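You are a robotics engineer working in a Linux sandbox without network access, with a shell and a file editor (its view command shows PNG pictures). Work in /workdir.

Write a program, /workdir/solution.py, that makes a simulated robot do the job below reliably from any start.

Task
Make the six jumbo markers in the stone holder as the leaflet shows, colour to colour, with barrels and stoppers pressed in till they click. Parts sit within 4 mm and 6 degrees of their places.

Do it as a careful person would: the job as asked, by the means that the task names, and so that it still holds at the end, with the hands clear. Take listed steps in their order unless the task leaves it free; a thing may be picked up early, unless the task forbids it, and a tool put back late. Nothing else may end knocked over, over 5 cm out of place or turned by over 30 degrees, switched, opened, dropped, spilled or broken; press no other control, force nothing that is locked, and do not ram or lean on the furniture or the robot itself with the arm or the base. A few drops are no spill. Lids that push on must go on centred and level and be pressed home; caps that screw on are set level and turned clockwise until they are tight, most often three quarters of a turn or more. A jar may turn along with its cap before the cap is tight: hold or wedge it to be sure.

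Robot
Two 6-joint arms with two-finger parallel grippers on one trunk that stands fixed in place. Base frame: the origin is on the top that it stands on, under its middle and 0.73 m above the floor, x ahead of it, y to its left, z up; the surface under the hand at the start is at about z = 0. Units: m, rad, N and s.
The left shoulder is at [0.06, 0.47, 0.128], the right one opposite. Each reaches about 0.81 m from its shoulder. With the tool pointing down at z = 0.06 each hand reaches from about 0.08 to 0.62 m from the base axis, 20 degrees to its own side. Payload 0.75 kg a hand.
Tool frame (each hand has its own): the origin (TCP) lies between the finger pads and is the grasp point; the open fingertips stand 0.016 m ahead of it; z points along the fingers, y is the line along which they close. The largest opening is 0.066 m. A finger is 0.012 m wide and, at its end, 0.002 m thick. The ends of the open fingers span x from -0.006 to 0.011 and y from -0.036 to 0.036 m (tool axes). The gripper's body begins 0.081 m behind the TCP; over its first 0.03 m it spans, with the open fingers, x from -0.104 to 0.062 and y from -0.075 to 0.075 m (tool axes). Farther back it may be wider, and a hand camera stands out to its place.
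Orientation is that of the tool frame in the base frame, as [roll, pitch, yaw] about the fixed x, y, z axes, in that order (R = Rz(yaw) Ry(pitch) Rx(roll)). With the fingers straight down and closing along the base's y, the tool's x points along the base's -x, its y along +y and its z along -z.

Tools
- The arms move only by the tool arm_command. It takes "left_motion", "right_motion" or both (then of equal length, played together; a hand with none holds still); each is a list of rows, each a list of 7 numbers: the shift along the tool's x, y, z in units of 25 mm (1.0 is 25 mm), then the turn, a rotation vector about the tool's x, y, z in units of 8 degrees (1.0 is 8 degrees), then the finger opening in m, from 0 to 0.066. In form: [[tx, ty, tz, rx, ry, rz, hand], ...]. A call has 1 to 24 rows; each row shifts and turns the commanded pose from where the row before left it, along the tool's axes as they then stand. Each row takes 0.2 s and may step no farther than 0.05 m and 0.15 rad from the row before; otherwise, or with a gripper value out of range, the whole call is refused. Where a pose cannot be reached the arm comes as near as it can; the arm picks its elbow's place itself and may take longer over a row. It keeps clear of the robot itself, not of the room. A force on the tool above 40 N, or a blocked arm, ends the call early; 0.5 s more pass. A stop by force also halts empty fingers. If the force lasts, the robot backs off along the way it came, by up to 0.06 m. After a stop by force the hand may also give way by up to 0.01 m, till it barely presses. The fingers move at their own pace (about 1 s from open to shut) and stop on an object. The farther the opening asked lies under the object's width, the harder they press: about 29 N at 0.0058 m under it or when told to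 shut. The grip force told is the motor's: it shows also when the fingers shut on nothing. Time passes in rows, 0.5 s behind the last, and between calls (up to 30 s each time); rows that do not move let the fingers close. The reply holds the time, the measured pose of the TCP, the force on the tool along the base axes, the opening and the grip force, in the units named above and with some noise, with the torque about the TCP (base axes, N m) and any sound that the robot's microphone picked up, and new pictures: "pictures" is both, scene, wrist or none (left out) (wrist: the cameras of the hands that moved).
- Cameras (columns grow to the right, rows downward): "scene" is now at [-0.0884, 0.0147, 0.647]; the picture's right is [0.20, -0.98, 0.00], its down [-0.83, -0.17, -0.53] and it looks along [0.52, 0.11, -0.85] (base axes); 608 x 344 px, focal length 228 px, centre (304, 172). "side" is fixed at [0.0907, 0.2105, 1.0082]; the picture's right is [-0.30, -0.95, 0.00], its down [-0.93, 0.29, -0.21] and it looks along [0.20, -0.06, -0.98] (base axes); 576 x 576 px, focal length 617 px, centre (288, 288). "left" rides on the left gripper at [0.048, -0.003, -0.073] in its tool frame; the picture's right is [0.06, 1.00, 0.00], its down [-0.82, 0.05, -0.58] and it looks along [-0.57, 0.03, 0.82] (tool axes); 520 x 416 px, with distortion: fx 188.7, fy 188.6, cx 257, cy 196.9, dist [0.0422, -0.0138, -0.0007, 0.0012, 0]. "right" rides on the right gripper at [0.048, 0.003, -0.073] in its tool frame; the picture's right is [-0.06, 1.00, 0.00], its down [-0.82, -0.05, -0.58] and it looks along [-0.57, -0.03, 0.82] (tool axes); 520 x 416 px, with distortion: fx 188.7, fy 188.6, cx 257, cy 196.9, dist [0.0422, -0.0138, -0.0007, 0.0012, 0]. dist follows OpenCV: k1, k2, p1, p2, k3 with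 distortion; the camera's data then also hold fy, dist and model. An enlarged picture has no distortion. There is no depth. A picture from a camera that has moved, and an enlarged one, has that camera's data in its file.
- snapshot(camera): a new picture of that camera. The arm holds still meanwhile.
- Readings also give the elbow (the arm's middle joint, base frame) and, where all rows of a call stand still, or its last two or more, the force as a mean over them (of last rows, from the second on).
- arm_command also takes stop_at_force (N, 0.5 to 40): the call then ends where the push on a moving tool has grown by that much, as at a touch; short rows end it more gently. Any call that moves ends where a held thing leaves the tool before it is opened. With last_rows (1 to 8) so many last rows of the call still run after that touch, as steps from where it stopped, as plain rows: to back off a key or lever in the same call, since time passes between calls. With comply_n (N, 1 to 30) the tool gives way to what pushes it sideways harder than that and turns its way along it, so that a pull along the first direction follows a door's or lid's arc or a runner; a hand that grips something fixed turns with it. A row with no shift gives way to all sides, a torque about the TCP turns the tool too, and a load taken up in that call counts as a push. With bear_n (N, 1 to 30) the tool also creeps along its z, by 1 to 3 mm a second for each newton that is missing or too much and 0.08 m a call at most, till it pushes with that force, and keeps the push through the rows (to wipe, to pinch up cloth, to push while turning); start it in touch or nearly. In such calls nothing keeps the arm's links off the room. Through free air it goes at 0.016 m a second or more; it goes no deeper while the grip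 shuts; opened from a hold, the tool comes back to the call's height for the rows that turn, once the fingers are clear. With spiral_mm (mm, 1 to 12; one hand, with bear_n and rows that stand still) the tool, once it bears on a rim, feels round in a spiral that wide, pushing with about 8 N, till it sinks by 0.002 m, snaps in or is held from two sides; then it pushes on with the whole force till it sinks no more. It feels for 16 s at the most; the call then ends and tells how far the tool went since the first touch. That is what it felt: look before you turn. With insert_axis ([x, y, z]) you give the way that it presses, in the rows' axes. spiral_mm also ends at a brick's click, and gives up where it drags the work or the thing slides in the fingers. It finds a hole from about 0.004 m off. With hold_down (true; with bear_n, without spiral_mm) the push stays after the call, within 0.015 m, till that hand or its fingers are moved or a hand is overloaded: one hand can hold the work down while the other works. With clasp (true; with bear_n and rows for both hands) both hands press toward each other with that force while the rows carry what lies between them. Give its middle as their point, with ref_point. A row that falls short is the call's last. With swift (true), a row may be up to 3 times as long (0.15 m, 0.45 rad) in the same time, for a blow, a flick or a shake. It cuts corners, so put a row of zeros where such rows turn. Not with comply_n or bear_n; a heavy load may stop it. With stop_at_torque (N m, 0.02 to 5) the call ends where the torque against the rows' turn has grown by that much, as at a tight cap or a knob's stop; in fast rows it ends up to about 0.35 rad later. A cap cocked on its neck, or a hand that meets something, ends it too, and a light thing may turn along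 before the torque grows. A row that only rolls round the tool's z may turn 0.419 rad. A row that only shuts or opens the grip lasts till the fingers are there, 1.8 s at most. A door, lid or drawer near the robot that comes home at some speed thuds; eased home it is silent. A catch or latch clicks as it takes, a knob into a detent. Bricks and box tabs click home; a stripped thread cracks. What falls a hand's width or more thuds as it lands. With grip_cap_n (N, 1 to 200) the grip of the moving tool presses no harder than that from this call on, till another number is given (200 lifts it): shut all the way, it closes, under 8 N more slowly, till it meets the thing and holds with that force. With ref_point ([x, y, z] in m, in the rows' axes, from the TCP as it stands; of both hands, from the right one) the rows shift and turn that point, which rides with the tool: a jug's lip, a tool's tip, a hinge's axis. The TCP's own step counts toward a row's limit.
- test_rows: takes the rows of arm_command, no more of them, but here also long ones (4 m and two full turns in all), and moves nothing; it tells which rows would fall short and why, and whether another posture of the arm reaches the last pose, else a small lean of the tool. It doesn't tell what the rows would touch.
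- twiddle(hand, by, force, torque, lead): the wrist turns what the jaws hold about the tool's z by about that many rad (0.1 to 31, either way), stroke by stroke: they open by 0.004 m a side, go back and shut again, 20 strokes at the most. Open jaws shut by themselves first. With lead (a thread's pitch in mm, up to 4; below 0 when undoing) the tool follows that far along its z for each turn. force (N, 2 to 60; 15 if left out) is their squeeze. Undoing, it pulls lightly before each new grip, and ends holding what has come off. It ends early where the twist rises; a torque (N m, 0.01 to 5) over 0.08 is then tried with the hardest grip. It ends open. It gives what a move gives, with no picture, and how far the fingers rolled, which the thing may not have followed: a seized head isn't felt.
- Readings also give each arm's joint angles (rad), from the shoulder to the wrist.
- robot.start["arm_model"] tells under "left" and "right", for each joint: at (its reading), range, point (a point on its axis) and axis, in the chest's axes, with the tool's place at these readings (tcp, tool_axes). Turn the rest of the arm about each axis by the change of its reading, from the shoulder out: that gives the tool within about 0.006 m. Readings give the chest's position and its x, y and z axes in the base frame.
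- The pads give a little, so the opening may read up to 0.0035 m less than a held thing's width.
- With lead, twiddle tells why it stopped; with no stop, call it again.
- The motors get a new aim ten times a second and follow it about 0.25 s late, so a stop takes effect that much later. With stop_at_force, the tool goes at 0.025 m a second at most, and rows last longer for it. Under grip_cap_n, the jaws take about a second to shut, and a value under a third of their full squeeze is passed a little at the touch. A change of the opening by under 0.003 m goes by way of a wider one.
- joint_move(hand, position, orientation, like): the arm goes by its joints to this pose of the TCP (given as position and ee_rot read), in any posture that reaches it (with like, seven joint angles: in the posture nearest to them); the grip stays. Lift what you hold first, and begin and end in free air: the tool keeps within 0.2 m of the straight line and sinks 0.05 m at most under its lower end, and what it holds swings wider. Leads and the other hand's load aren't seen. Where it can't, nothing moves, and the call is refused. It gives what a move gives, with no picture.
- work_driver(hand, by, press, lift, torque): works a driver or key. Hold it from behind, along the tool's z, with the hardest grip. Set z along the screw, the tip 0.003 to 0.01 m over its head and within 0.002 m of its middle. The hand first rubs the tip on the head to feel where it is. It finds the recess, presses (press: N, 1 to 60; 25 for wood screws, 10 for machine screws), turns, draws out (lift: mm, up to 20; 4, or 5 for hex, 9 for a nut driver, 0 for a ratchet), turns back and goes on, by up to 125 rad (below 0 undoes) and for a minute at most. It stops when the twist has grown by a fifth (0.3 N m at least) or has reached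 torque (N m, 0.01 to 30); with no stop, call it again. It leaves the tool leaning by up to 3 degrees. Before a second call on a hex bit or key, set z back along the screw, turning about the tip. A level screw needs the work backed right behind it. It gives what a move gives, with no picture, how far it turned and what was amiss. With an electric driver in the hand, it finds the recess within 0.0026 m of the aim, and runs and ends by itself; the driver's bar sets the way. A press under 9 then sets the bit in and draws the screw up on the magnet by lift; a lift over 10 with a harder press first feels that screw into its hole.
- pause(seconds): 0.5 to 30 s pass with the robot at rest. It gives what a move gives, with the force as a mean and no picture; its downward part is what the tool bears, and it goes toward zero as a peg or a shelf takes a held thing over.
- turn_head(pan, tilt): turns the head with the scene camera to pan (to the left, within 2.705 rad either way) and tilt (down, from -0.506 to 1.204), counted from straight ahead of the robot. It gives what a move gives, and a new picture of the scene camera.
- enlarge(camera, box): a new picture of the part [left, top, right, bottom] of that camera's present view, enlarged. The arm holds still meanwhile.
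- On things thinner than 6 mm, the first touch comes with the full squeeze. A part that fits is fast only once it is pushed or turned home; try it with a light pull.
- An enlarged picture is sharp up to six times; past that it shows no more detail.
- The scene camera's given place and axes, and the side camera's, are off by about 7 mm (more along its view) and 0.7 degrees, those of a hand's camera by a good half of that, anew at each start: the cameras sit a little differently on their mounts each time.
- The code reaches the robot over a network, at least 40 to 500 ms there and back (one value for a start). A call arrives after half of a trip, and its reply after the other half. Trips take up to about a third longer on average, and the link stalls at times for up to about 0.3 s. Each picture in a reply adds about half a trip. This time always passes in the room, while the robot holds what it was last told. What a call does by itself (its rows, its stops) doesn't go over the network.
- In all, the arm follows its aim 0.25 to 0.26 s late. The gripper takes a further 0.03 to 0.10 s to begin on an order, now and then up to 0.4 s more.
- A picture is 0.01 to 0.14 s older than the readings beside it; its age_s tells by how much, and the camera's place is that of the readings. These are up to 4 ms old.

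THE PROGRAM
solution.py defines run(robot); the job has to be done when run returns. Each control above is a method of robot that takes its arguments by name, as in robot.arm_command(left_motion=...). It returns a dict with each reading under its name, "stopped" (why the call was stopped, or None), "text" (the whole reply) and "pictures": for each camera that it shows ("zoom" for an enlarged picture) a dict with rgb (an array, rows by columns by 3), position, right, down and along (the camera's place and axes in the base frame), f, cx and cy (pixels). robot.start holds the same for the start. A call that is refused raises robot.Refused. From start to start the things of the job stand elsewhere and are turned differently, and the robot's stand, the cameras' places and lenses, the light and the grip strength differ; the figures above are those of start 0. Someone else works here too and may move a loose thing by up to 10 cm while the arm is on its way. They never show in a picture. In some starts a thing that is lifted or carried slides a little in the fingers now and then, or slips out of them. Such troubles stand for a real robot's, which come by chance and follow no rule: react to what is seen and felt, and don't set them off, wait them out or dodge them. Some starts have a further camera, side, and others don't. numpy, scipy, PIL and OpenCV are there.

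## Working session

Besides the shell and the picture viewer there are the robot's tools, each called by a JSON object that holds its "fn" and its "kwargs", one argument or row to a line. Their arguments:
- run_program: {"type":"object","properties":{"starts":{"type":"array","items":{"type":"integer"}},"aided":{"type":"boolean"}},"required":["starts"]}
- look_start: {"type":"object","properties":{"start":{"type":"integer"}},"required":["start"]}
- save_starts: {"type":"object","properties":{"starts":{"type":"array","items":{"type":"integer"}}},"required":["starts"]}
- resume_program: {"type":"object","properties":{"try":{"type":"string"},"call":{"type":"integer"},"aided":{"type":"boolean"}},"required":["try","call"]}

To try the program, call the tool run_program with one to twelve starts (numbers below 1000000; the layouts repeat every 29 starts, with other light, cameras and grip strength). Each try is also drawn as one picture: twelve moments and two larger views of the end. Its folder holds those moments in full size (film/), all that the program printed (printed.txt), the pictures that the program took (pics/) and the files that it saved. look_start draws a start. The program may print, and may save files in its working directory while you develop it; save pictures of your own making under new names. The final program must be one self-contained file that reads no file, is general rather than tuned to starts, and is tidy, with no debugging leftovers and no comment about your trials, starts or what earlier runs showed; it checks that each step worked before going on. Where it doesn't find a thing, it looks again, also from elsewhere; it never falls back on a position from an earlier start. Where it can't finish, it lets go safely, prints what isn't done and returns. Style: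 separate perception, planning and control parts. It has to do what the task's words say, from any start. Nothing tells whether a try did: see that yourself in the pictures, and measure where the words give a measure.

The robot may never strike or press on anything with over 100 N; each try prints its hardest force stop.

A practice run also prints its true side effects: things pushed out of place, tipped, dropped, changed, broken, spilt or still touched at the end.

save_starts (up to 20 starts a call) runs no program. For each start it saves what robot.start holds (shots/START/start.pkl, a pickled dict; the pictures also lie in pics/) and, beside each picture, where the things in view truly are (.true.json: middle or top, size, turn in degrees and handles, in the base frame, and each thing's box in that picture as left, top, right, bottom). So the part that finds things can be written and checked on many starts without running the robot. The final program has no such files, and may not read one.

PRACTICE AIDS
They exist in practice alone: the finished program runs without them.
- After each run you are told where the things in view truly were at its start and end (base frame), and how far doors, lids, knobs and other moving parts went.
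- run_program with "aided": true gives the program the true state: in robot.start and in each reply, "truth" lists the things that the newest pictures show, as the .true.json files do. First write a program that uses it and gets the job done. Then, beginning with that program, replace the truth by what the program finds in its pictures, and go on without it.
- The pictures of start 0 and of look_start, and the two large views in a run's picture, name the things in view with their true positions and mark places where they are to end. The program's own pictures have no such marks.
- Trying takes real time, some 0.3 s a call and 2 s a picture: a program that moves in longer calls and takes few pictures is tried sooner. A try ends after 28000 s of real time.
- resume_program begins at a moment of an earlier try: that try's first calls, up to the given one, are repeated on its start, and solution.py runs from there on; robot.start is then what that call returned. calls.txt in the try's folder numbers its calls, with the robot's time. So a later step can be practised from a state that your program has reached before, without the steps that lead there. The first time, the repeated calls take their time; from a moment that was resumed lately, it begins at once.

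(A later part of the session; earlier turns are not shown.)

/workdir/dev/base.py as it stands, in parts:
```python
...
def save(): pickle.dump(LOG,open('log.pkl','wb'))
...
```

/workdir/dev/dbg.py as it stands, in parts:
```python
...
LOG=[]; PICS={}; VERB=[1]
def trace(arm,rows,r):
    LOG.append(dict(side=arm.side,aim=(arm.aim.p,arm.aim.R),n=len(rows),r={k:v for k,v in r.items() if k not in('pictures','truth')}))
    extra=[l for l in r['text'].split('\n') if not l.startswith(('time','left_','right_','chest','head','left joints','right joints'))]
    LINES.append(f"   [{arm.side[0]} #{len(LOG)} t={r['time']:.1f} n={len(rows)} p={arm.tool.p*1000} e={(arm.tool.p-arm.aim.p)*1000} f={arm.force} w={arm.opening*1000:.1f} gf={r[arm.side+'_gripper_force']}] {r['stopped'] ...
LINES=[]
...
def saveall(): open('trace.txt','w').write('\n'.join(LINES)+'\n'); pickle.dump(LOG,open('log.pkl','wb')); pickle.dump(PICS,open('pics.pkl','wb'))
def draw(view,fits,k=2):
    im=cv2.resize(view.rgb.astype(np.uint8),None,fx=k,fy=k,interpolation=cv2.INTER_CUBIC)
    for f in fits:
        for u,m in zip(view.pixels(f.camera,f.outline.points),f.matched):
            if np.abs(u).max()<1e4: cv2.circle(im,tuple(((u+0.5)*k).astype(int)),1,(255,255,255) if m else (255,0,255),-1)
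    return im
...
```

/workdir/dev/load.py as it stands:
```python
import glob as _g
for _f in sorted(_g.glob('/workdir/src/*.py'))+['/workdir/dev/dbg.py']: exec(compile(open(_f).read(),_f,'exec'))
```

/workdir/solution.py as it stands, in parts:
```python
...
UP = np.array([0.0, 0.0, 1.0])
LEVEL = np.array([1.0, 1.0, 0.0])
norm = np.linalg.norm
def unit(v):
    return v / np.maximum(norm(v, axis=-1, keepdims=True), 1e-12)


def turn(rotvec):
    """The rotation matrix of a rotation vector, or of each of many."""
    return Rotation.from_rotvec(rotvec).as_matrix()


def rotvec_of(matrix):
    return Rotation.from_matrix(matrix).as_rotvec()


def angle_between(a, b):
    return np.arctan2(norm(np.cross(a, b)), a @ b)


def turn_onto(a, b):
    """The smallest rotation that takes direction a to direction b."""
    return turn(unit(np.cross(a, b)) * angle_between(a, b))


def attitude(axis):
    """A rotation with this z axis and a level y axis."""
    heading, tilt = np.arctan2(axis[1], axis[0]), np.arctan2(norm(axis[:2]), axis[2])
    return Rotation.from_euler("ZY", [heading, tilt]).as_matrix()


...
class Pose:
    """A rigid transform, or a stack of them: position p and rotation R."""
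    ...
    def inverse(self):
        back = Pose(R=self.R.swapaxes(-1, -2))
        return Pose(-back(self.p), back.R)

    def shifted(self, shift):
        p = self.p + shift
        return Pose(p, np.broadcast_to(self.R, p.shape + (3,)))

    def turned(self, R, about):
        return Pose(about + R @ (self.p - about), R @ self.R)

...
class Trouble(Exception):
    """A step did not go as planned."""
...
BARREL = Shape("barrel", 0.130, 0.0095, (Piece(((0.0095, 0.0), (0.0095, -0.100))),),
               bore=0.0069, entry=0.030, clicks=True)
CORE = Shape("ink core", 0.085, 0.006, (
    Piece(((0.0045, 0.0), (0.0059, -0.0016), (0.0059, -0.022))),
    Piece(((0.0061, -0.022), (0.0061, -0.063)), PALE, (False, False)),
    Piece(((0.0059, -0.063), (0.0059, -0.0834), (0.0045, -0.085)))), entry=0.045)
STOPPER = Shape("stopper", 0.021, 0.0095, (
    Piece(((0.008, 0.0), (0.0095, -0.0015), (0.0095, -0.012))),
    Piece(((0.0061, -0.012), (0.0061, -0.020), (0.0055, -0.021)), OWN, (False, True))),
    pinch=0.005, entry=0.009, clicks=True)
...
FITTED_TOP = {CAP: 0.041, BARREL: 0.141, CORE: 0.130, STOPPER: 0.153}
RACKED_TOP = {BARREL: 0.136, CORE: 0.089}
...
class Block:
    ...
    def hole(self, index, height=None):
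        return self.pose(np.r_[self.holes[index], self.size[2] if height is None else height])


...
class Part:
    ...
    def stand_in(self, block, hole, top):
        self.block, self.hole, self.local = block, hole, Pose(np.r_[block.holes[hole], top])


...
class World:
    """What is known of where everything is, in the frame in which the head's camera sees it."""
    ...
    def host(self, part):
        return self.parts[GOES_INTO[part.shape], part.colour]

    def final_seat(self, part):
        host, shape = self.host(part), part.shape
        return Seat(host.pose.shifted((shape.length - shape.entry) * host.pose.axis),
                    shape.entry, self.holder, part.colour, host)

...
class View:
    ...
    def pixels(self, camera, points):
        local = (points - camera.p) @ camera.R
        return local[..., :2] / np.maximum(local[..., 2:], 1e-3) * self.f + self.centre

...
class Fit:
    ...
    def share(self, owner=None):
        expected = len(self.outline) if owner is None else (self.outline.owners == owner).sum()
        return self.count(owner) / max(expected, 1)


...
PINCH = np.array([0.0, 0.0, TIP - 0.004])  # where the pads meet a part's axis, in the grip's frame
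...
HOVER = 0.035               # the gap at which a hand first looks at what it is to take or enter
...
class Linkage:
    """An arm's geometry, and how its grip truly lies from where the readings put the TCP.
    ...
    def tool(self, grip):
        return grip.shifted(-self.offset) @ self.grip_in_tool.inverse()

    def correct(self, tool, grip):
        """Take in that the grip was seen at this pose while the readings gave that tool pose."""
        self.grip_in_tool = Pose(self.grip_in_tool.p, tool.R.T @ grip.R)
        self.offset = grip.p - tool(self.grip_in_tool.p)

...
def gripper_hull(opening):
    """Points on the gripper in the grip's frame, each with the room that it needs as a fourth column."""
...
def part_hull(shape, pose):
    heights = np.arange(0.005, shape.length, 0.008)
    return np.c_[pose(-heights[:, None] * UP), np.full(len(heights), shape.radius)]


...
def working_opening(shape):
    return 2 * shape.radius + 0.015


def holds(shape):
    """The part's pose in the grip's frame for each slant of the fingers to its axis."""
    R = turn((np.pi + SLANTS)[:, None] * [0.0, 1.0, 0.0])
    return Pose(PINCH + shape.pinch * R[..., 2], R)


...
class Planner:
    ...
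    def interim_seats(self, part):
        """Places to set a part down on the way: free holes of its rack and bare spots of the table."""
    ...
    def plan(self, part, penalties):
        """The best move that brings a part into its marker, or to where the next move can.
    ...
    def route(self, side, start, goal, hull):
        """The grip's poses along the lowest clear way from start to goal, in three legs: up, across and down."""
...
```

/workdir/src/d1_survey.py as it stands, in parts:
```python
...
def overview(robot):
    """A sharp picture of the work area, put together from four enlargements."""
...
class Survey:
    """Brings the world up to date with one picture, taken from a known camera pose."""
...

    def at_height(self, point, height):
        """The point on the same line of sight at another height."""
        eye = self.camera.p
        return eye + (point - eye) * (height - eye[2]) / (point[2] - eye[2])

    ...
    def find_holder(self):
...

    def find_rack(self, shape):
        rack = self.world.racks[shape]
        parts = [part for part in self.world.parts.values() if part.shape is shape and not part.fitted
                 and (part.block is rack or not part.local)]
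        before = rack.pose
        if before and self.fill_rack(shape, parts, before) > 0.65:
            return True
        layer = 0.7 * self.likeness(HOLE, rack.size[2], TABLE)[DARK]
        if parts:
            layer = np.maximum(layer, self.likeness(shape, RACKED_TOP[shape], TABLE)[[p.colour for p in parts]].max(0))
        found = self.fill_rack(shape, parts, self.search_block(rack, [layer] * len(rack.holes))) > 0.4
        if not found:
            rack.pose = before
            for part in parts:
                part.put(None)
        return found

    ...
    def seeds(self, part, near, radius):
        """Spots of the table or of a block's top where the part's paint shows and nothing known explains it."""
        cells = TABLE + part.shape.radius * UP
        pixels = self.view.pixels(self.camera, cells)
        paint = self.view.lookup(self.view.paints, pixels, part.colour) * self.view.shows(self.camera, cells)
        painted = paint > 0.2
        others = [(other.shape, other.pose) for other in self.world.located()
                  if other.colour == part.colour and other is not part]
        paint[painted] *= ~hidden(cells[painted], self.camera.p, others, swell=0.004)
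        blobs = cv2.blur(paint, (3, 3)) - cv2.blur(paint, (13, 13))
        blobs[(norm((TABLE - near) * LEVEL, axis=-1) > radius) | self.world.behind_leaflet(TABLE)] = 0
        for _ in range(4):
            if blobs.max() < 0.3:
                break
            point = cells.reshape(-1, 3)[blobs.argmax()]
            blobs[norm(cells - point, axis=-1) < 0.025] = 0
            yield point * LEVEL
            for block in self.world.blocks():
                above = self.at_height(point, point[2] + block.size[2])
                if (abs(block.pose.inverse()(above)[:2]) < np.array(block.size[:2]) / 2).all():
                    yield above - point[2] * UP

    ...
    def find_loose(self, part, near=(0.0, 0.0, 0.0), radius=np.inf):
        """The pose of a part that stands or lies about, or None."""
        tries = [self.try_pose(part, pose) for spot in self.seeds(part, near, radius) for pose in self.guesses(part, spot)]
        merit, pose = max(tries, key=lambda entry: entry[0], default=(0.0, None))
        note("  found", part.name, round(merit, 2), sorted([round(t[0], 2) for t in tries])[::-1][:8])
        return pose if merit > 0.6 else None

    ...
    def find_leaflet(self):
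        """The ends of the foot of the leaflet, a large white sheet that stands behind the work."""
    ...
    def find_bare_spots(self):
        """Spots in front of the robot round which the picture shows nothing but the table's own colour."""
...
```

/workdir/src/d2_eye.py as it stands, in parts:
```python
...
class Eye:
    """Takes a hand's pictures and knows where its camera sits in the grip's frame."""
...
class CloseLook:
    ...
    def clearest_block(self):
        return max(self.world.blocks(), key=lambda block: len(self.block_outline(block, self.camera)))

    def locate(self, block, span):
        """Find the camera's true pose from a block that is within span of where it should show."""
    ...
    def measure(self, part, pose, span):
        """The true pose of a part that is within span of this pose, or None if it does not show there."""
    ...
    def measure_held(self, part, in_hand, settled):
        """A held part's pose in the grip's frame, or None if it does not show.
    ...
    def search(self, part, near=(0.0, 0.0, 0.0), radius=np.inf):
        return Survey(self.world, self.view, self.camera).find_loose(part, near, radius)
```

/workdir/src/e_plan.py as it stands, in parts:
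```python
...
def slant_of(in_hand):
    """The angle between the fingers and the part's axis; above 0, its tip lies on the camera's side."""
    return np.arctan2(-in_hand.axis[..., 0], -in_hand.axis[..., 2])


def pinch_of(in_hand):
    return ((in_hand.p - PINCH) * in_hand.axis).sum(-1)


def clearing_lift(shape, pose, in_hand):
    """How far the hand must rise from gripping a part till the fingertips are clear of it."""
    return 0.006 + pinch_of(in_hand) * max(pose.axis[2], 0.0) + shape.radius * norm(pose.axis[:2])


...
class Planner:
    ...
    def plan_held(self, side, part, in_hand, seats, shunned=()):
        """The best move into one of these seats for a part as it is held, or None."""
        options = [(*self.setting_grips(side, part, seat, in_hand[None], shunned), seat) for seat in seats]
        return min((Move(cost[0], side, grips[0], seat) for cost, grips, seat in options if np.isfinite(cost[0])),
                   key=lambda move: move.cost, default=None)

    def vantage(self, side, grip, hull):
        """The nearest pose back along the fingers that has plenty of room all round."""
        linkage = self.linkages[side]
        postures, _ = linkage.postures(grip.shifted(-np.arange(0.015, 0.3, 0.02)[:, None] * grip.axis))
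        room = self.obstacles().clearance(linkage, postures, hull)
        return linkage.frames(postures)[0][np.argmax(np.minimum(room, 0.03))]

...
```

```bash
cd /workdir; cat > src/f_arm.py <<'EOF'
# ======================================================================================
# Control: one arm
# ======================================================================================

FULLY_OPEN = 0.066
TOUCH = 6.0  # N: a growth of the force that the joints' friction does not explain


def line(a, b, stride):
    """Poses from a (left out) to b, no farther apart than one row may step."""
    rotation = rotvec_of(b.R @ a.R.T)
    count = int(max(1, np.ceil(norm(b.p - a.p) / stride), np.ceil(norm(rotation) / 0.14)))
    return [Pose(a.p + share * (b.p - a.p), turn(share * rotation) @ a.R) for share in np.arange(1, count + 1) / count]


class Arm:
    """Moves one arm and keeps its readings."""

    def __init__(self, robot, side):
        self.robot, self.side = robot, side
        chest = Pose(robot.start["chest position"], np.transpose(robot.start["chest axes"]))
        self.linkage = Linkage(chest(np.array(robot.start["arm_model"][side]["point"][1])))
        self.clicks = 0
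        self.read(robot.start)
        self.aim = self.tool  # where the rows have left the commanded pose
        self.asked_opening = FULLY_OPEN
        self.drag = 3.0       # the upward force that friction shows on the way down

    def read(self, reply):
        self.tool = Pose(reply[f"{self.side}_position"],
                         Rotation.from_euler("xyz", reply[f"{self.side}_ee_rot"]).as_matrix())
        self.force = np.array(reply[f"{self.side}_ft_force"])
        self.opening = reply[f"{self.side}_grip_width"]
        self.clicks += "snap" in reply["text"]

    @property
    def grip(self):
        return self.linkage.grip(self.tool)

    @property
    def push(self):
        """How hard the hand presses down on something."""
        return self.force[2] - self.drag

    def command(self, *aims, stride=0.045):
        """Lead the commanded pose through these tool poses."""
        rows = []
        for aim in aims:
            for pose in line(self.aim, aim, stride):
                step = self.aim.inverse() @ pose
                rows.append(np.r_[step.p / 0.025, rotvec_of(step.R) / np.radians(8), self.asked_opening].tolist())
                self.aim = pose
        for first in range(0, len(rows), 24):
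            reply = self.robot.arm_command(**{f"{self.side}_motion": rows[first:first + 24]})
            self.read(reply)
            trace(self, rows, reply)  # DEV
            if reply["stopped"] or "out of reach" in reply["text"]:
                self.aim = self.tool
                raise Trouble(f"the {self.side} arm stopped: {reply['stopped'] or 'out of reach'}")

    def shift(self, by, stride=0.045):
        self.command(self.aim.shifted(by), stride=stride)

    def set_opening(self, opening):
        self.asked_opening = float(opening)
        self.command(self.aim)

    def relax(self):
        """Stop pressing, so that the hand does not jump when the fingers open."""
        self.command(Pose(self.tool.p - 0.002 * UP, self.aim.R))

    def follow(self, legs):
        """Go along a route, coming to rest after each leg so that no corner is cut."""
        for leg in legs:
            tools = self.linkage.tool(leg)
            if norm(tools.p - self.aim.p, axis=1).max() > 0.003 or leg is legs[1]:
                self.command(*(tools[i] for i in range(len(tools.p))))

    def lower(self, goal, point, tolerance):
        """Bring the grip down to its goal pose, steering so that this point of its frame comes out right.

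        The joints' friction keeps the path straight only while they turn one way, so a miss is
        mended by rising and coming down again.
        """
        for attempt in range(4):
            forces = []
            for _ in range(16):
                miss = goal(point) - self.grip(point)
                sideways, height = miss * LEVEL, -miss[2]
                if height < 0.0012:
                    break
                twist = rotvec_of(goal.R @ self.grip.R.T)
                aim = self.aim.turned(turn(twist * (height > 0.012 and norm(twist) > 0.012)), self.tool(point))
                gain = 0.5 if norm(sideways) < 0.001 else 0.9
                self.command(aim.shifted(gain * sideways - np.clip(0.55 * height, 0.002, 0.02) * UP))
                if self.push > TOUCH:
                    raise Trouble(f"the {self.side} hand met something on its way down")
                forces.append(self.force[2])
            if len(forces) > 2:
                self.drag = max(np.median(forces[-3:]), 2.0)
            note("  lowered", attempt, miss * 1000)  # DEV
            if norm(sideways) < tolerance * (1 + 0.25 * attempt) or attempt == 3:
                return
            self.shift(0.024 * UP + 0.5 * sideways)


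EOF
cat > src/g_hand.py <<'EOF'
# ======================================================================================
# Control: taking and setting parts by sight and feel
# ======================================================================================

NEAR = 0.008         # the gap at the last look
HARDEST_PRESS = 22.0  # N


class Replan(Exception):
    """A close look shows that a part does not lie as the plan took it to."""


class Hand:
    """An arm with its camera and the part that it holds."""

    def __init__(self, arm, eye, planner):
        self.arm, self.eye, self.planner, self.world = arm, eye, planner, planner.world
        self.side = arm.side
        self.held = self.in_hand = None
        self.parked = self.calibrated = False

    # ---------------------------------------------------------------- moving about

    def hull(self):
        hull = gripper_hull(max(self.arm.opening, self.arm.asked_opening))
        return np.vstack([hull, part_hull(self.held.shape, self.in_hand)]) if self.held else hull

    def go(self, grip):
        self.parked = False
        self.arm.follow(self.planner.route(self.side, self.arm.grip, grip, self.hull()))

    def go_near(self, grip):
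        self.go(self.planner.vantage(self.side, grip, self.hull()))

    def park(self):
        """Wait at the arm's own side, out of the way of the other arm and of the head's view."""
        if not self.parked:
            self.go_near(Pose((0.335, self.arm.linkage.shoulder[1], 0.25), attitude([np.sin(0.5), 0.0, -np.cos(0.5)])))
            self.parked = True

    def holding(self):
        """Whether the fingers still have the held part between them."""
        if self.held and self.arm.opening < 2 * self.held.shape.radius - 0.006:
            self.held = None
        return self.held is not None

    # ---------------------------------------------------------------- looking

    def calibrate(self):
        if not self.calibrated:
            if self.arm.asked_opening < FULLY_OPEN:
                self.arm.set_opening(FULLY_OPEN)
            self.calibrated = self.eye.calibrate(self.arm.grip, self.arm.opening)

    def look(self, block, span, settled=False):
        """Take a picture, measure the held part in it, and set the arm's readings right by a block.

        Without a given block, the one that shows best is used if it can be.
        """
        look = self.eye.look(self.world, self.arm.grip, self.arm.opening)
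        dump_look(self, look, block, span, settled)  # DEV
        if self.held:
            in_hand = look.measure_held(self.held, self.in_hand, settled)
            if in_hand is None:
                raise Trouble(f"the {self.held.name} does not show in the {self.side} hand")
            self.in_hand = in_hand
        if look.locate(block or look.clearest_block(), span):
            self.arm.linkage.correct(self.arm.tool, look.grip)
            note("  offset", self.side, self.arm.linkage.offset * 1000, np.degrees(rotvec_of(self.arm.linkage.grip_in_tool.R)))  # DEV
        elif block:
            raise Trouble(f"the {block.name} is not where it was")
        return look

    def refind(self, part, look, span):
        """Bring a part's pose up to date from a look; a loose one is sought farther if need be."""
        pose = look.measure(part, part.pose, span) if part.block or span < 0.01 else None
        if not pose and not part.block:
            pose = look.search(part, part.pose.p, 0.13)
        if not pose:
            part.not_at += (part.pose.p,)
            part.put(None)
            raise Trouble(f"the {part.name} is not where it was")
        part.put(pose, part.block, part.hole)

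    # ---------------------------------------------------------------- taking

    def take(self, part, grip):
        """Take a part by this grip pose and draw it out of its hole."""
        arm, shape, planned = self.arm, part.shape, part.pose
        lift = clearing_lift(shape, planned, grip.inverse() @ planned)

        def goal(gap=-lift):
            pose = part.pose
            if angle_between(pose.axis, planned.axis) > 0.25 or norm(pose.p - planned.p) > 0.025:
                raise Replan
            swing = np.eye(3) if part.upright else turn_onto(planned.axis, pose.axis)
            return grip.turned(swing, planned.p).shifted(pose.p - planned.p + (lift + gap) * UP)

        arm.asked_opening = working_opening(shape)
        self.go_near(goal(HOVER))
        self.refind(part, self.look(part.block, 0.04), 0.01)
        self.go(goal(HOVER - 0.006))
        self.refind(part, self.look(part.block, 0.012), 0.006)
        arm.lower(goal(NEAR - 0.006), PINCH, 0.003)
        self.refind(part, self.look(part.block, 0.006), 0.004)
        arm.lower(goal(), PINCH, 0.0025)
        arm.set_opening(0.0)
        if abs(arm.opening - 2 * shape.radius + 0.0015) > 0.003:
            arm.set_opening(working_opening(shape))
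            raise Trouble(f"the fingers did not close on the {part.name}")
        found = arm.grip.inverse() @ part.pose
        self.held, self.in_hand = part, Pose(found.p * (1, 0, 1), attitude(unit(found.axis * (1, 0, 1))))
        note("  took", part.name, found.p * 1000, np.degrees(slant_of(found)), found.axis)  # DEV
        in_own_seat, in_hole = part.block is self.world.holder, part.block is not None
        part.put(None)
        if in_own_seat and self.is_fast():
            self.settle_in(self.world.final_seat(part))
        elif in_hole:
            arm.shift(0.045 * UP, 0.015)

    def is_fast(self):
        """Try with a light pull whether the held part has snapped in."""
        for _ in range(6):
            self.arm.shift(0.005 * UP)
            if -self.arm.force[2] > self.arm.drag + TOUCH:
                return True
        return False

    # ---------------------------------------------------------------- setting

    def put(self, grip, seat):
        """Set the held part into a seat, with the hand turned about as in this grip pose."""
        arm, part = self.arm, self.held

        def goal(gap):
            pose = self.world.final_seat(part).pose if seat.host else seat.pose
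            swing = turn_onto(grip.R @ self.in_hand.axis, pose.axis)
            if norm(rotvec_of(swing)) > 0.2:
                raise Replan
            R = swing @ grip.R
            return Pose(pose.p - R @ self.in_hand.p + (seat.depth + gap) * pose.axis * (seat.depth > 0)
                        + gap * UP * (seat.depth == 0), R)

        self.go_near(goal(HOVER))
        self.look(seat.block, 0.04)
        self.go(goal(HOVER))
        look = self.look(seat.block, 0.012)
        if seat.host and seat.host.shape is BARREL:
            self.refind(seat.host, look, 0.003)
        arm.lower(goal(NEAR), self.in_hand(part.shape.tip), 0.002)
        self.look(seat.block, 0.004, settled=True)
        arm.lower(goal(0.0015), self.in_hand(part.shape.tip), 0.0008 if part.shape is STOPPER and seat.host else 0.0015)
        arrived = self.insert(goal(-seat.depth) @ self.in_hand, seat) if seat.depth else self.touch_down()
        if not arrived and not (seat.host and part.shape.clicks and self.is_fast()):
            arm.shift((seat.depth + 0.02) * UP, 0.015)
            raise Replan
        self.settle_in(seat)

    def insert(self, start, seat):
        """Lead the held part down from the mouth of its hole, where it has the start pose; whether it arrives."""
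        arm, shape = self.arm, self.held.shape
        clicks_home, clicks = shape.clicks and seat.host, arm.clicks
        pinch = -pinch_of(self.in_hand) * UP
        for _ in range(40):
            pose = arm.grip @ self.in_hand
            depth = (start.p - pose.p) @ start.axis
            note("  depth", round(depth * 1000, 1), "push", round(arm.push, 1), "tip", (pose(shape.tip) - start(shape.tip)) * 1000, "top", (pose.p - start.p) * 1000)  # DEV
            if arm.clicks > clicks or (not clicks_home and depth > seat.depth - 0.003):
                return True
            allowed = HARDEST_PRESS if clicks_home and depth > 0.35 * seat.depth else TOUCH
            if arm.push > allowed or depth > seat.depth + 0.008:
                return False
            steered = shape.tip + (pinch - shape.tip) * np.clip(depth / 0.015, 0.0, 1.0)
            sideways = (start(steered - depth * UP) - pose(steered)) * LEVEL
            arm.shift(0.5 * sideways - (0.003 if shape is STOPPER or depth < 0.002 else 0.005) * start.axis)
        return False

    def touch_down(self):
        for _ in range(6):
            if self.arm.push > 1.5:
                break
            self.arm.shift(-0.002 * UP)
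        return True

    def settle_in(self, seat):
        """Let go of the held part in its seat, rise and see that it is there."""
        arm, part, shape = self.arm, self.held, self.held.shape
        lift = clearing_lift(shape, seat.pose, self.in_hand)
        arm.relax()
        self.held = None
        arm.set_opening(working_opening(shape))
        if seat.host:
            part.fitted = True
            if shape is not CORE:
                part.put(seat.host.pose @ Pose((FITTED_TOP[shape] - FITTED_TOP[seat.host.shape]) * UP), seat.block, seat.hole)
        elif seat.block:
            part.stand_in(seat.block, seat.hole, RACKED_TOP[shape])
        else:
            part.put(seat.pose)
        arm.shift((lift + 0.03) * UP)
        if seat.host:
            look = self.look(seat.block, 0.012)
            self.refind(part if part.local else seat.host, look, 0.003)
            note("  SEATED", part.name, (part if part.local else seat.host).local.p * 1000, (part if part.local else seat.host).local.axis)  # DEV


EOF
cat > src/h_job.py <<'EOF'
# ======================================================================================
# Control: the whole job
# ======================================================================================

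class Job:
    def __init__(self, robot):
        self.robot, self.world = robot, World()
        arms = [Arm(robot, side) for side in ("left", "right")]
        self.planner = Planner(self.world, {arm.side: arm.linkage for arm in arms})
        self.hands = {arm.side: Hand(arm, Eye(robot, arm.side), self.planner) for arm in arms}

    def survey(self):
        for hand in self.hands.values():
            hand.park()
            if not hand.held:
                hand.calibrate()
        view = overview(self.robot)
        dump_survey(self, view)  # DEV
        Survey(self.world, view, view.stated).update([hand.held for hand in self.hands.values()])

    def use(self, side):
        for hand in self.hands.values():
            if hand.side != side:
                hand.park()
        return self.hands[side]

    def carry(self, hand, seat):
        """Bring the held part into a seat, or if that fails, set it down somewhere."""
        part, shunned = hand.held, []
        for attempt in range(6):
            move = self.planner.plan_held(hand.side, part, hand.in_hand, [seat], shunned) if attempt < 4 else None
            for seats in self.planner.interim_seats(part):
                move = move or self.planner.plan_held(hand.side, part, hand.in_hand, seats)
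            if not move:
                break
            note("PUT", part.name, hand.side, round(move.cost, 1), "final" if move.seat.host else move.seat.pose.p)  # DEV
            try:
                return hand.put(move.grip, move.seat)
            except Replan:
                note("REPLAN put")  # DEV
                shunned += [move.grip] * (attempt > 0)
        raise Trouble(f"the {part.name} found no seat")

    def fit(self, part):
        """Bring one part into its marker."""
        shunned = {side: [] for side in self.hands}
        for _ in range(10):
            if part.fitted:
                return
            try:
                hand = next((hand for hand in self.hands.values() if hand.holding()), None)
                seat = self.world.final_seat(part)
                if not hand:
                    if not part.local:
                        raise Trouble(f"the {part.name} is not in sight")
                    move = self.planner.plan(part, shunned)
                    note("TAKE", part.name, move.side, round(move.cost, 1), part.pose.p, part.pose.axis)  # DEV
                    hand, seat = self.use(move.side), move.seat
                    hand.take(part, move.grip)
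                if hand.held:
                    self.carry(hand, seat)
            except Replan:
                note("REPLAN take")  # DEV
            except Trouble as trouble:
                note("TROUBLE", trouble)  # DEV
                print(f"{trouble}; looking again")
                self.survey()

    def work(self):
        for shape in (BARREL, CORE, STOPPER):
            self.survey()
            for colour in range(6):
                part = self.world.parts[shape, colour]
                if self.world.host(part).fitted:
                    self.fit(part)
        self.survey()


def run(robot):
    robot = watched(robot)  # DEV
    job = Job(robot)
    try:
        job.work()
    finally:
        saveall()  # DEV
        missing = [part.name for part in job.world.parts.values() if not part.fitted]
        print("Not fitted: " + ", ".join(missing) if missing else "All six markers are made.")
EOF
python3 - <<'EOF'
def sub(path, old, new, count=1):
    s=open(path).read(); assert old in s, (path, old); open(path,'w').write(s.replace(old,new,count))
S='/workdir/src/d1_survey.py'
sub(S,'''    def at_height(self''','''    def update(self, held):
        """Find the blocks and all parts that are neither fitted nor held. What is hidden keeps its pose."""
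        world = self.world
        if not self.find_holder():
            raise Trouble("the holder is not in sight")
        parts = [part for part in world.parts.values() if not part.fitted and part not in held]
        for shape, rack in world.racks.items():
            self.find_rack(rack, shape, [part for part in parts if part.shape is shape
                                         and (part.block is rack or not part.local)])
        if world.leaflet is None:
            world.leaflet = self.find_leaflet()
        world.bare_spots = self.find_bare_spots()
        for part in parts:
            if not part.block:
                part.put(self.find_loose(part) or part.local)

    def at_height(self''')
sub(S,'''    def find_rack(self, shape):
        rack = self.world.racks[shape]
        parts = [part for part in self.world.parts.values() if part.shape is shape and not part.fitted
                 and (part.block is rack or not part.local)]
''','''    def find_rack(self, rack, shape, parts):
''')
sub(S,'''        for _ in range(4):
            if blobs.max() < 0.3:''','''        for _ in range(4):
            if blobs.max() < 0.3:''')
s=open(S).read()
import re
s=re.sub(r'(?m)^(\s+note\(.*\))$',r'\1  # DEV',s); open(S,'w').write(s)
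D='/workdir/dev/dbg.py'
s=open(D).read()
a=s.index('def trace'); b=s.index('def draw')
s=s[:a]+'''LINES=[]; DUMPS=[]; CALLS=[0]
class watched:
    def __init__(s,robot): s._r=robot
    def __getattr__(s,n):
        a=getattr(s._r,n)
        if n in('start','Refused') or not callable(a): return a
        def f(**kw):
            CALLS[0]+=1; return a(**kw)
        return f
def trace(arm,rows,r):
    extra=[l for l in r['text'].split('\\n') if not l.startswith(('time','left_','right_','chest','head','left joints','right joints'))]
    LINES.append(f"      [{arm.side[0]} #{CALLS[0]} t={r['time']:.1f} n={len(rows)} p={arm.tool.p*1000} e={(arm.tool.p-arm.aim.p)*1000} a={np.degrees(norm(rotvec_of(arm.tool.R@arm.aim.R.T))):.1f} f={arm.force} w={arm.opening*1000:.1f}] {r['stopped'] or ''} {' '.join(extra)}")
def note(*a): LINES.append(' '.join(str(x) for x in a))
def P_(p): return None if p is None else (p.p,p.R)
def dump_world(w):
    return dict(blocks={b.name:P_(b.pose) for b in (w.holder,*w.racks.values())},leaflet=w.leaflet,bare=w.bare_spots,
      parts={p.name:(p.block.name if p.block else None,p.hole,P_(p.local),p.fitted,p.not_at) for p in w.parts.values()})
def load_world(d):
    w=World(); B={b.name:b for b in (w.holder,*w.racks.values())}; Q=lambda x:None if x is None else Pose(*x)
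    for n,b in B.items(): b.pose=Q(d['blocks'][n])
    w.leaflet,w.bare_spots=d['leaflet'],d['bare']; w.named=dict(B)
    for p in w.parts.values():
        b,p.hole,l,p.fitted,p.not_at=d['parts'][p.name]; p.block=B.get(b); p.local=Q(l); w.named[p.name]=p
    return w
def dump_look(h,look,block,span,settled):
    LINES.append(f'  LOOK #{CALLS[0]} {h.side} span {span}')
    DUMPS.append(dict(kind='look',call=CALLS[0],world=dump_world(h.world),grip=P_(look.grip),mount=P_(look.mount),opening=h.arm.opening,held=h.held.name if h.held else None,in_hand=P_(h.in_hand),block=block.name if block else None,span=span,settled=settled,fits=[],side=h.side,offset=h.arm.linkage.offset,git=P_(h.arm.linkage.grip_in_tool),shoulder=h.arm.linkage.shoulder))
def dump_survey(job,view):
    LINES.append(f'SURVEY #{CALLS[0]}')
    DUMPS.append(dict(kind='survey',call=CALLS[0],world=dump_world(job.world),held=[h.held.name for h in job.hands.values() if h.held],fits=[]))
def shown_fit(name,view,fit,*a):
    note('   ',name,fit.count(),round(fit.share(),2),*[np.round(x,2) for x in a])
    if DUMPS: DUMPS[-1]['fits'].append((CALLS[0],name,view.pixels(fit.camera,fit.outline.points).astype(np.float32),fit.matched))
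def keep(name,pic,**kw):
    PICS[name]=dict(pic,**kw); Image.fromarray(pic['rgb']).save(name+'.png')
def saveall(): open('trace.txt','w').write('\\n'.join(LINES)+'\\n'); pickle.dump(DUMPS,open('dumps.pkl','wb'))
'''+s[b:]
open(D,'w').write(s)
EOF
cat > dev/build.sh <<'EOF'
#!/bin/bash
# usage: build.sh        -> final program (DEV lines stripped);  build.sh dev [extra files] -> with tracing
cd /workdir
if [ "$1" = dev ]; then shift; cat src/*.py dev/dbg.py "$@" > solution.py; else cat src/*.py | grep -v '# DEV$' > solution.py; fi
python3 -m py_compile solution.py && wc -l solution.py
EOF
dev/build.sh dev
```

```text
1694 solution.py
```

{"fn": "run_program", "kwargs": {
  "starts": [0]
}}

```text
start 0: the program ran to its end; ended at 1566 s after 1470 calls; force stops 0; side effects: jumbo orange barrel is still touched; picture: runs/015_start0/film.png
truly, at the start (base frame, m): stone marker holder middle [0.286, 0.15, 0.02], turned -90.0 degrees; red ink core middle [0.362, -0.176, 0.047], turned -90.0 degrees; orange ink core middle [0.41, -0.176, 0.047], turned -90.0 degrees; yellow ink core middle [0.362, -0.08, 0.047], turned -90.0 degrees; green ink core middle [0.41, -0.128, 0.047], turned -90.0 degrees; blue ink core middle [0.362, -0.128, 0.047], turned -90.0 degrees; purple ink core middle [0.41, -0.08, 0.047], turned -90.0 degrees; red marker barrel middle [0.353, 0.429, 0.071], turned -70.0 degrees; red end stopper middle [0.277, -0.04, 0.011], turned -147.0 degrees; orange marker barrel middle [0.292, 0.458, 0.071], turned -70.0 degrees; orange end stopper middle [0.178, 0.013, 0.011], turned -59.0 degrees; yellow marker barrel middle [0.369, 0.384, 0.071], turned -70.0 degrees; yellow end stopper middle [0.218, 0.039, 0.011], turned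 -107.0 degrees; green marker barrel middle [0.324, 0.367, 0.071], turned -70.0 degrees; green end stopper middle [0.358, 0.07, 0.011], turned -52.0 degrees; blue marker barrel middle [0.337, 0.474, 0.071], turned -70.0 degrees
truly, at the end (base frame, m): stone marker holder middle [0.284, 0.151, 0.02], turned -89.0 degrees; red ink core middle [0.362, -0.176, 0.047], turned -90.0 degrees; orange ink core middle [0.41, -0.176, 0.047], turned -90.0 degrees; yellow ink core middle [0.362, -0.08, 0.047], turned -90.0 degrees; green ink core middle [0.41, -0.128, 0.047], turned -90.0 degrees; blue ink core middle [0.362, -0.128, 0.047], turned -90.0 degrees; purple ink core middle [0.41, -0.08, 0.047], turned -90.0 degrees; red marker barrel middle [0.283, 0.256, 0.086], turned -131.0 degrees; red end stopper middle [0.277, -0.04, 0.011], turned -147.0 degrees; orange marker barrel middle [0.368, 0.482, 0.209], turned -73.0 degrees; orange end stopper middle [0.178, 0.013, 0.011], turned -59.0 degrees; yellow marker barrel middle [0.364, 0.386, 0.071], turned -67.0 degrees; yellow end stopper middle [0.218, 0.039, 0.011], turned -107.0 degrees; green marker barrel middle [0.32, 0.368, 0.071], turned -67.0 degrees; green end stopper middle [0.358, 0.07, 0.011], turned -52.0 degrees; blue marker barrel middle [0.328, 0.474, 0.071], turned -69.0 degrees
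o seat; looking again
the orange barrel found no seat; looking again
the orange barrel found no seat; looking again
the orange barrel found no seat; looking again
the orange barrel found no seat; looking again
the orange barrel found no seat; looking again
the orange barrel found no seat; looking again
the orange barrel found no seat; looking again
the orange barrel found no seat; looking again
the orange barrel found no seat; looking again
the orange barrel found no seat; looking again
the orange barrel found no seat; looking again
the orange barrel found no seat; looking again
the orange barrel found no seat; looking again
the orange barrel found no seat; looking again
the orange barrel found no seat; looking again
the orange barrel found no seat; looking again
the orange barrel found no seat; looking again
the orange barrel found no seat; looking again
the orange barrel found no seat; looking again
the orange barrel found no seat; looking again
the orange barrel found no seat; looking again
the orange barrel found no seat; looking again
the orange barrel found no seat; looking again
the orange barrel found no seat; looking again
the orange barrel found no seat; looking again
the orange barrel found no seat; looking again
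the orange barrel found no seat; looking again
the orange barrel found no seat; looking again
the orange barrel found no seat; looking again
the orange barrel found no seat; looking again
the orange barrel found no seat; looking again
the orange barrel found no seat; looking again
the orange barrel found no seat; looking again
the orange barrel found no seat; looking again
the orange barrel found no seat; looking again
the orange barrel found no seat; looking again
the orange barrel found no seat; looking again
the orange barrel found no seat; looking again
the orange barrel found no seat; looking again
the orange barrel found no seat; looking again
the orange barrel found no seat; looking again
the orange barrel found no seat; looking again
the orange barrel found no seat; looking again
the orange barrel found no seat; looking again
the orange barrel found no seat; looking again
the orange barrel found no seat; looking again
the orange barrel found no seat; looking again
Not fitted: orange barrel, yellow barrel, green barrel, blue barrel, purple barrel, red ink core, orange ink core, yellow ink core, green ink core, blue ink core, purple ink core, red stopper, orange stopper, yellow stopper, green stopper, blue stopper, purple stopper
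```

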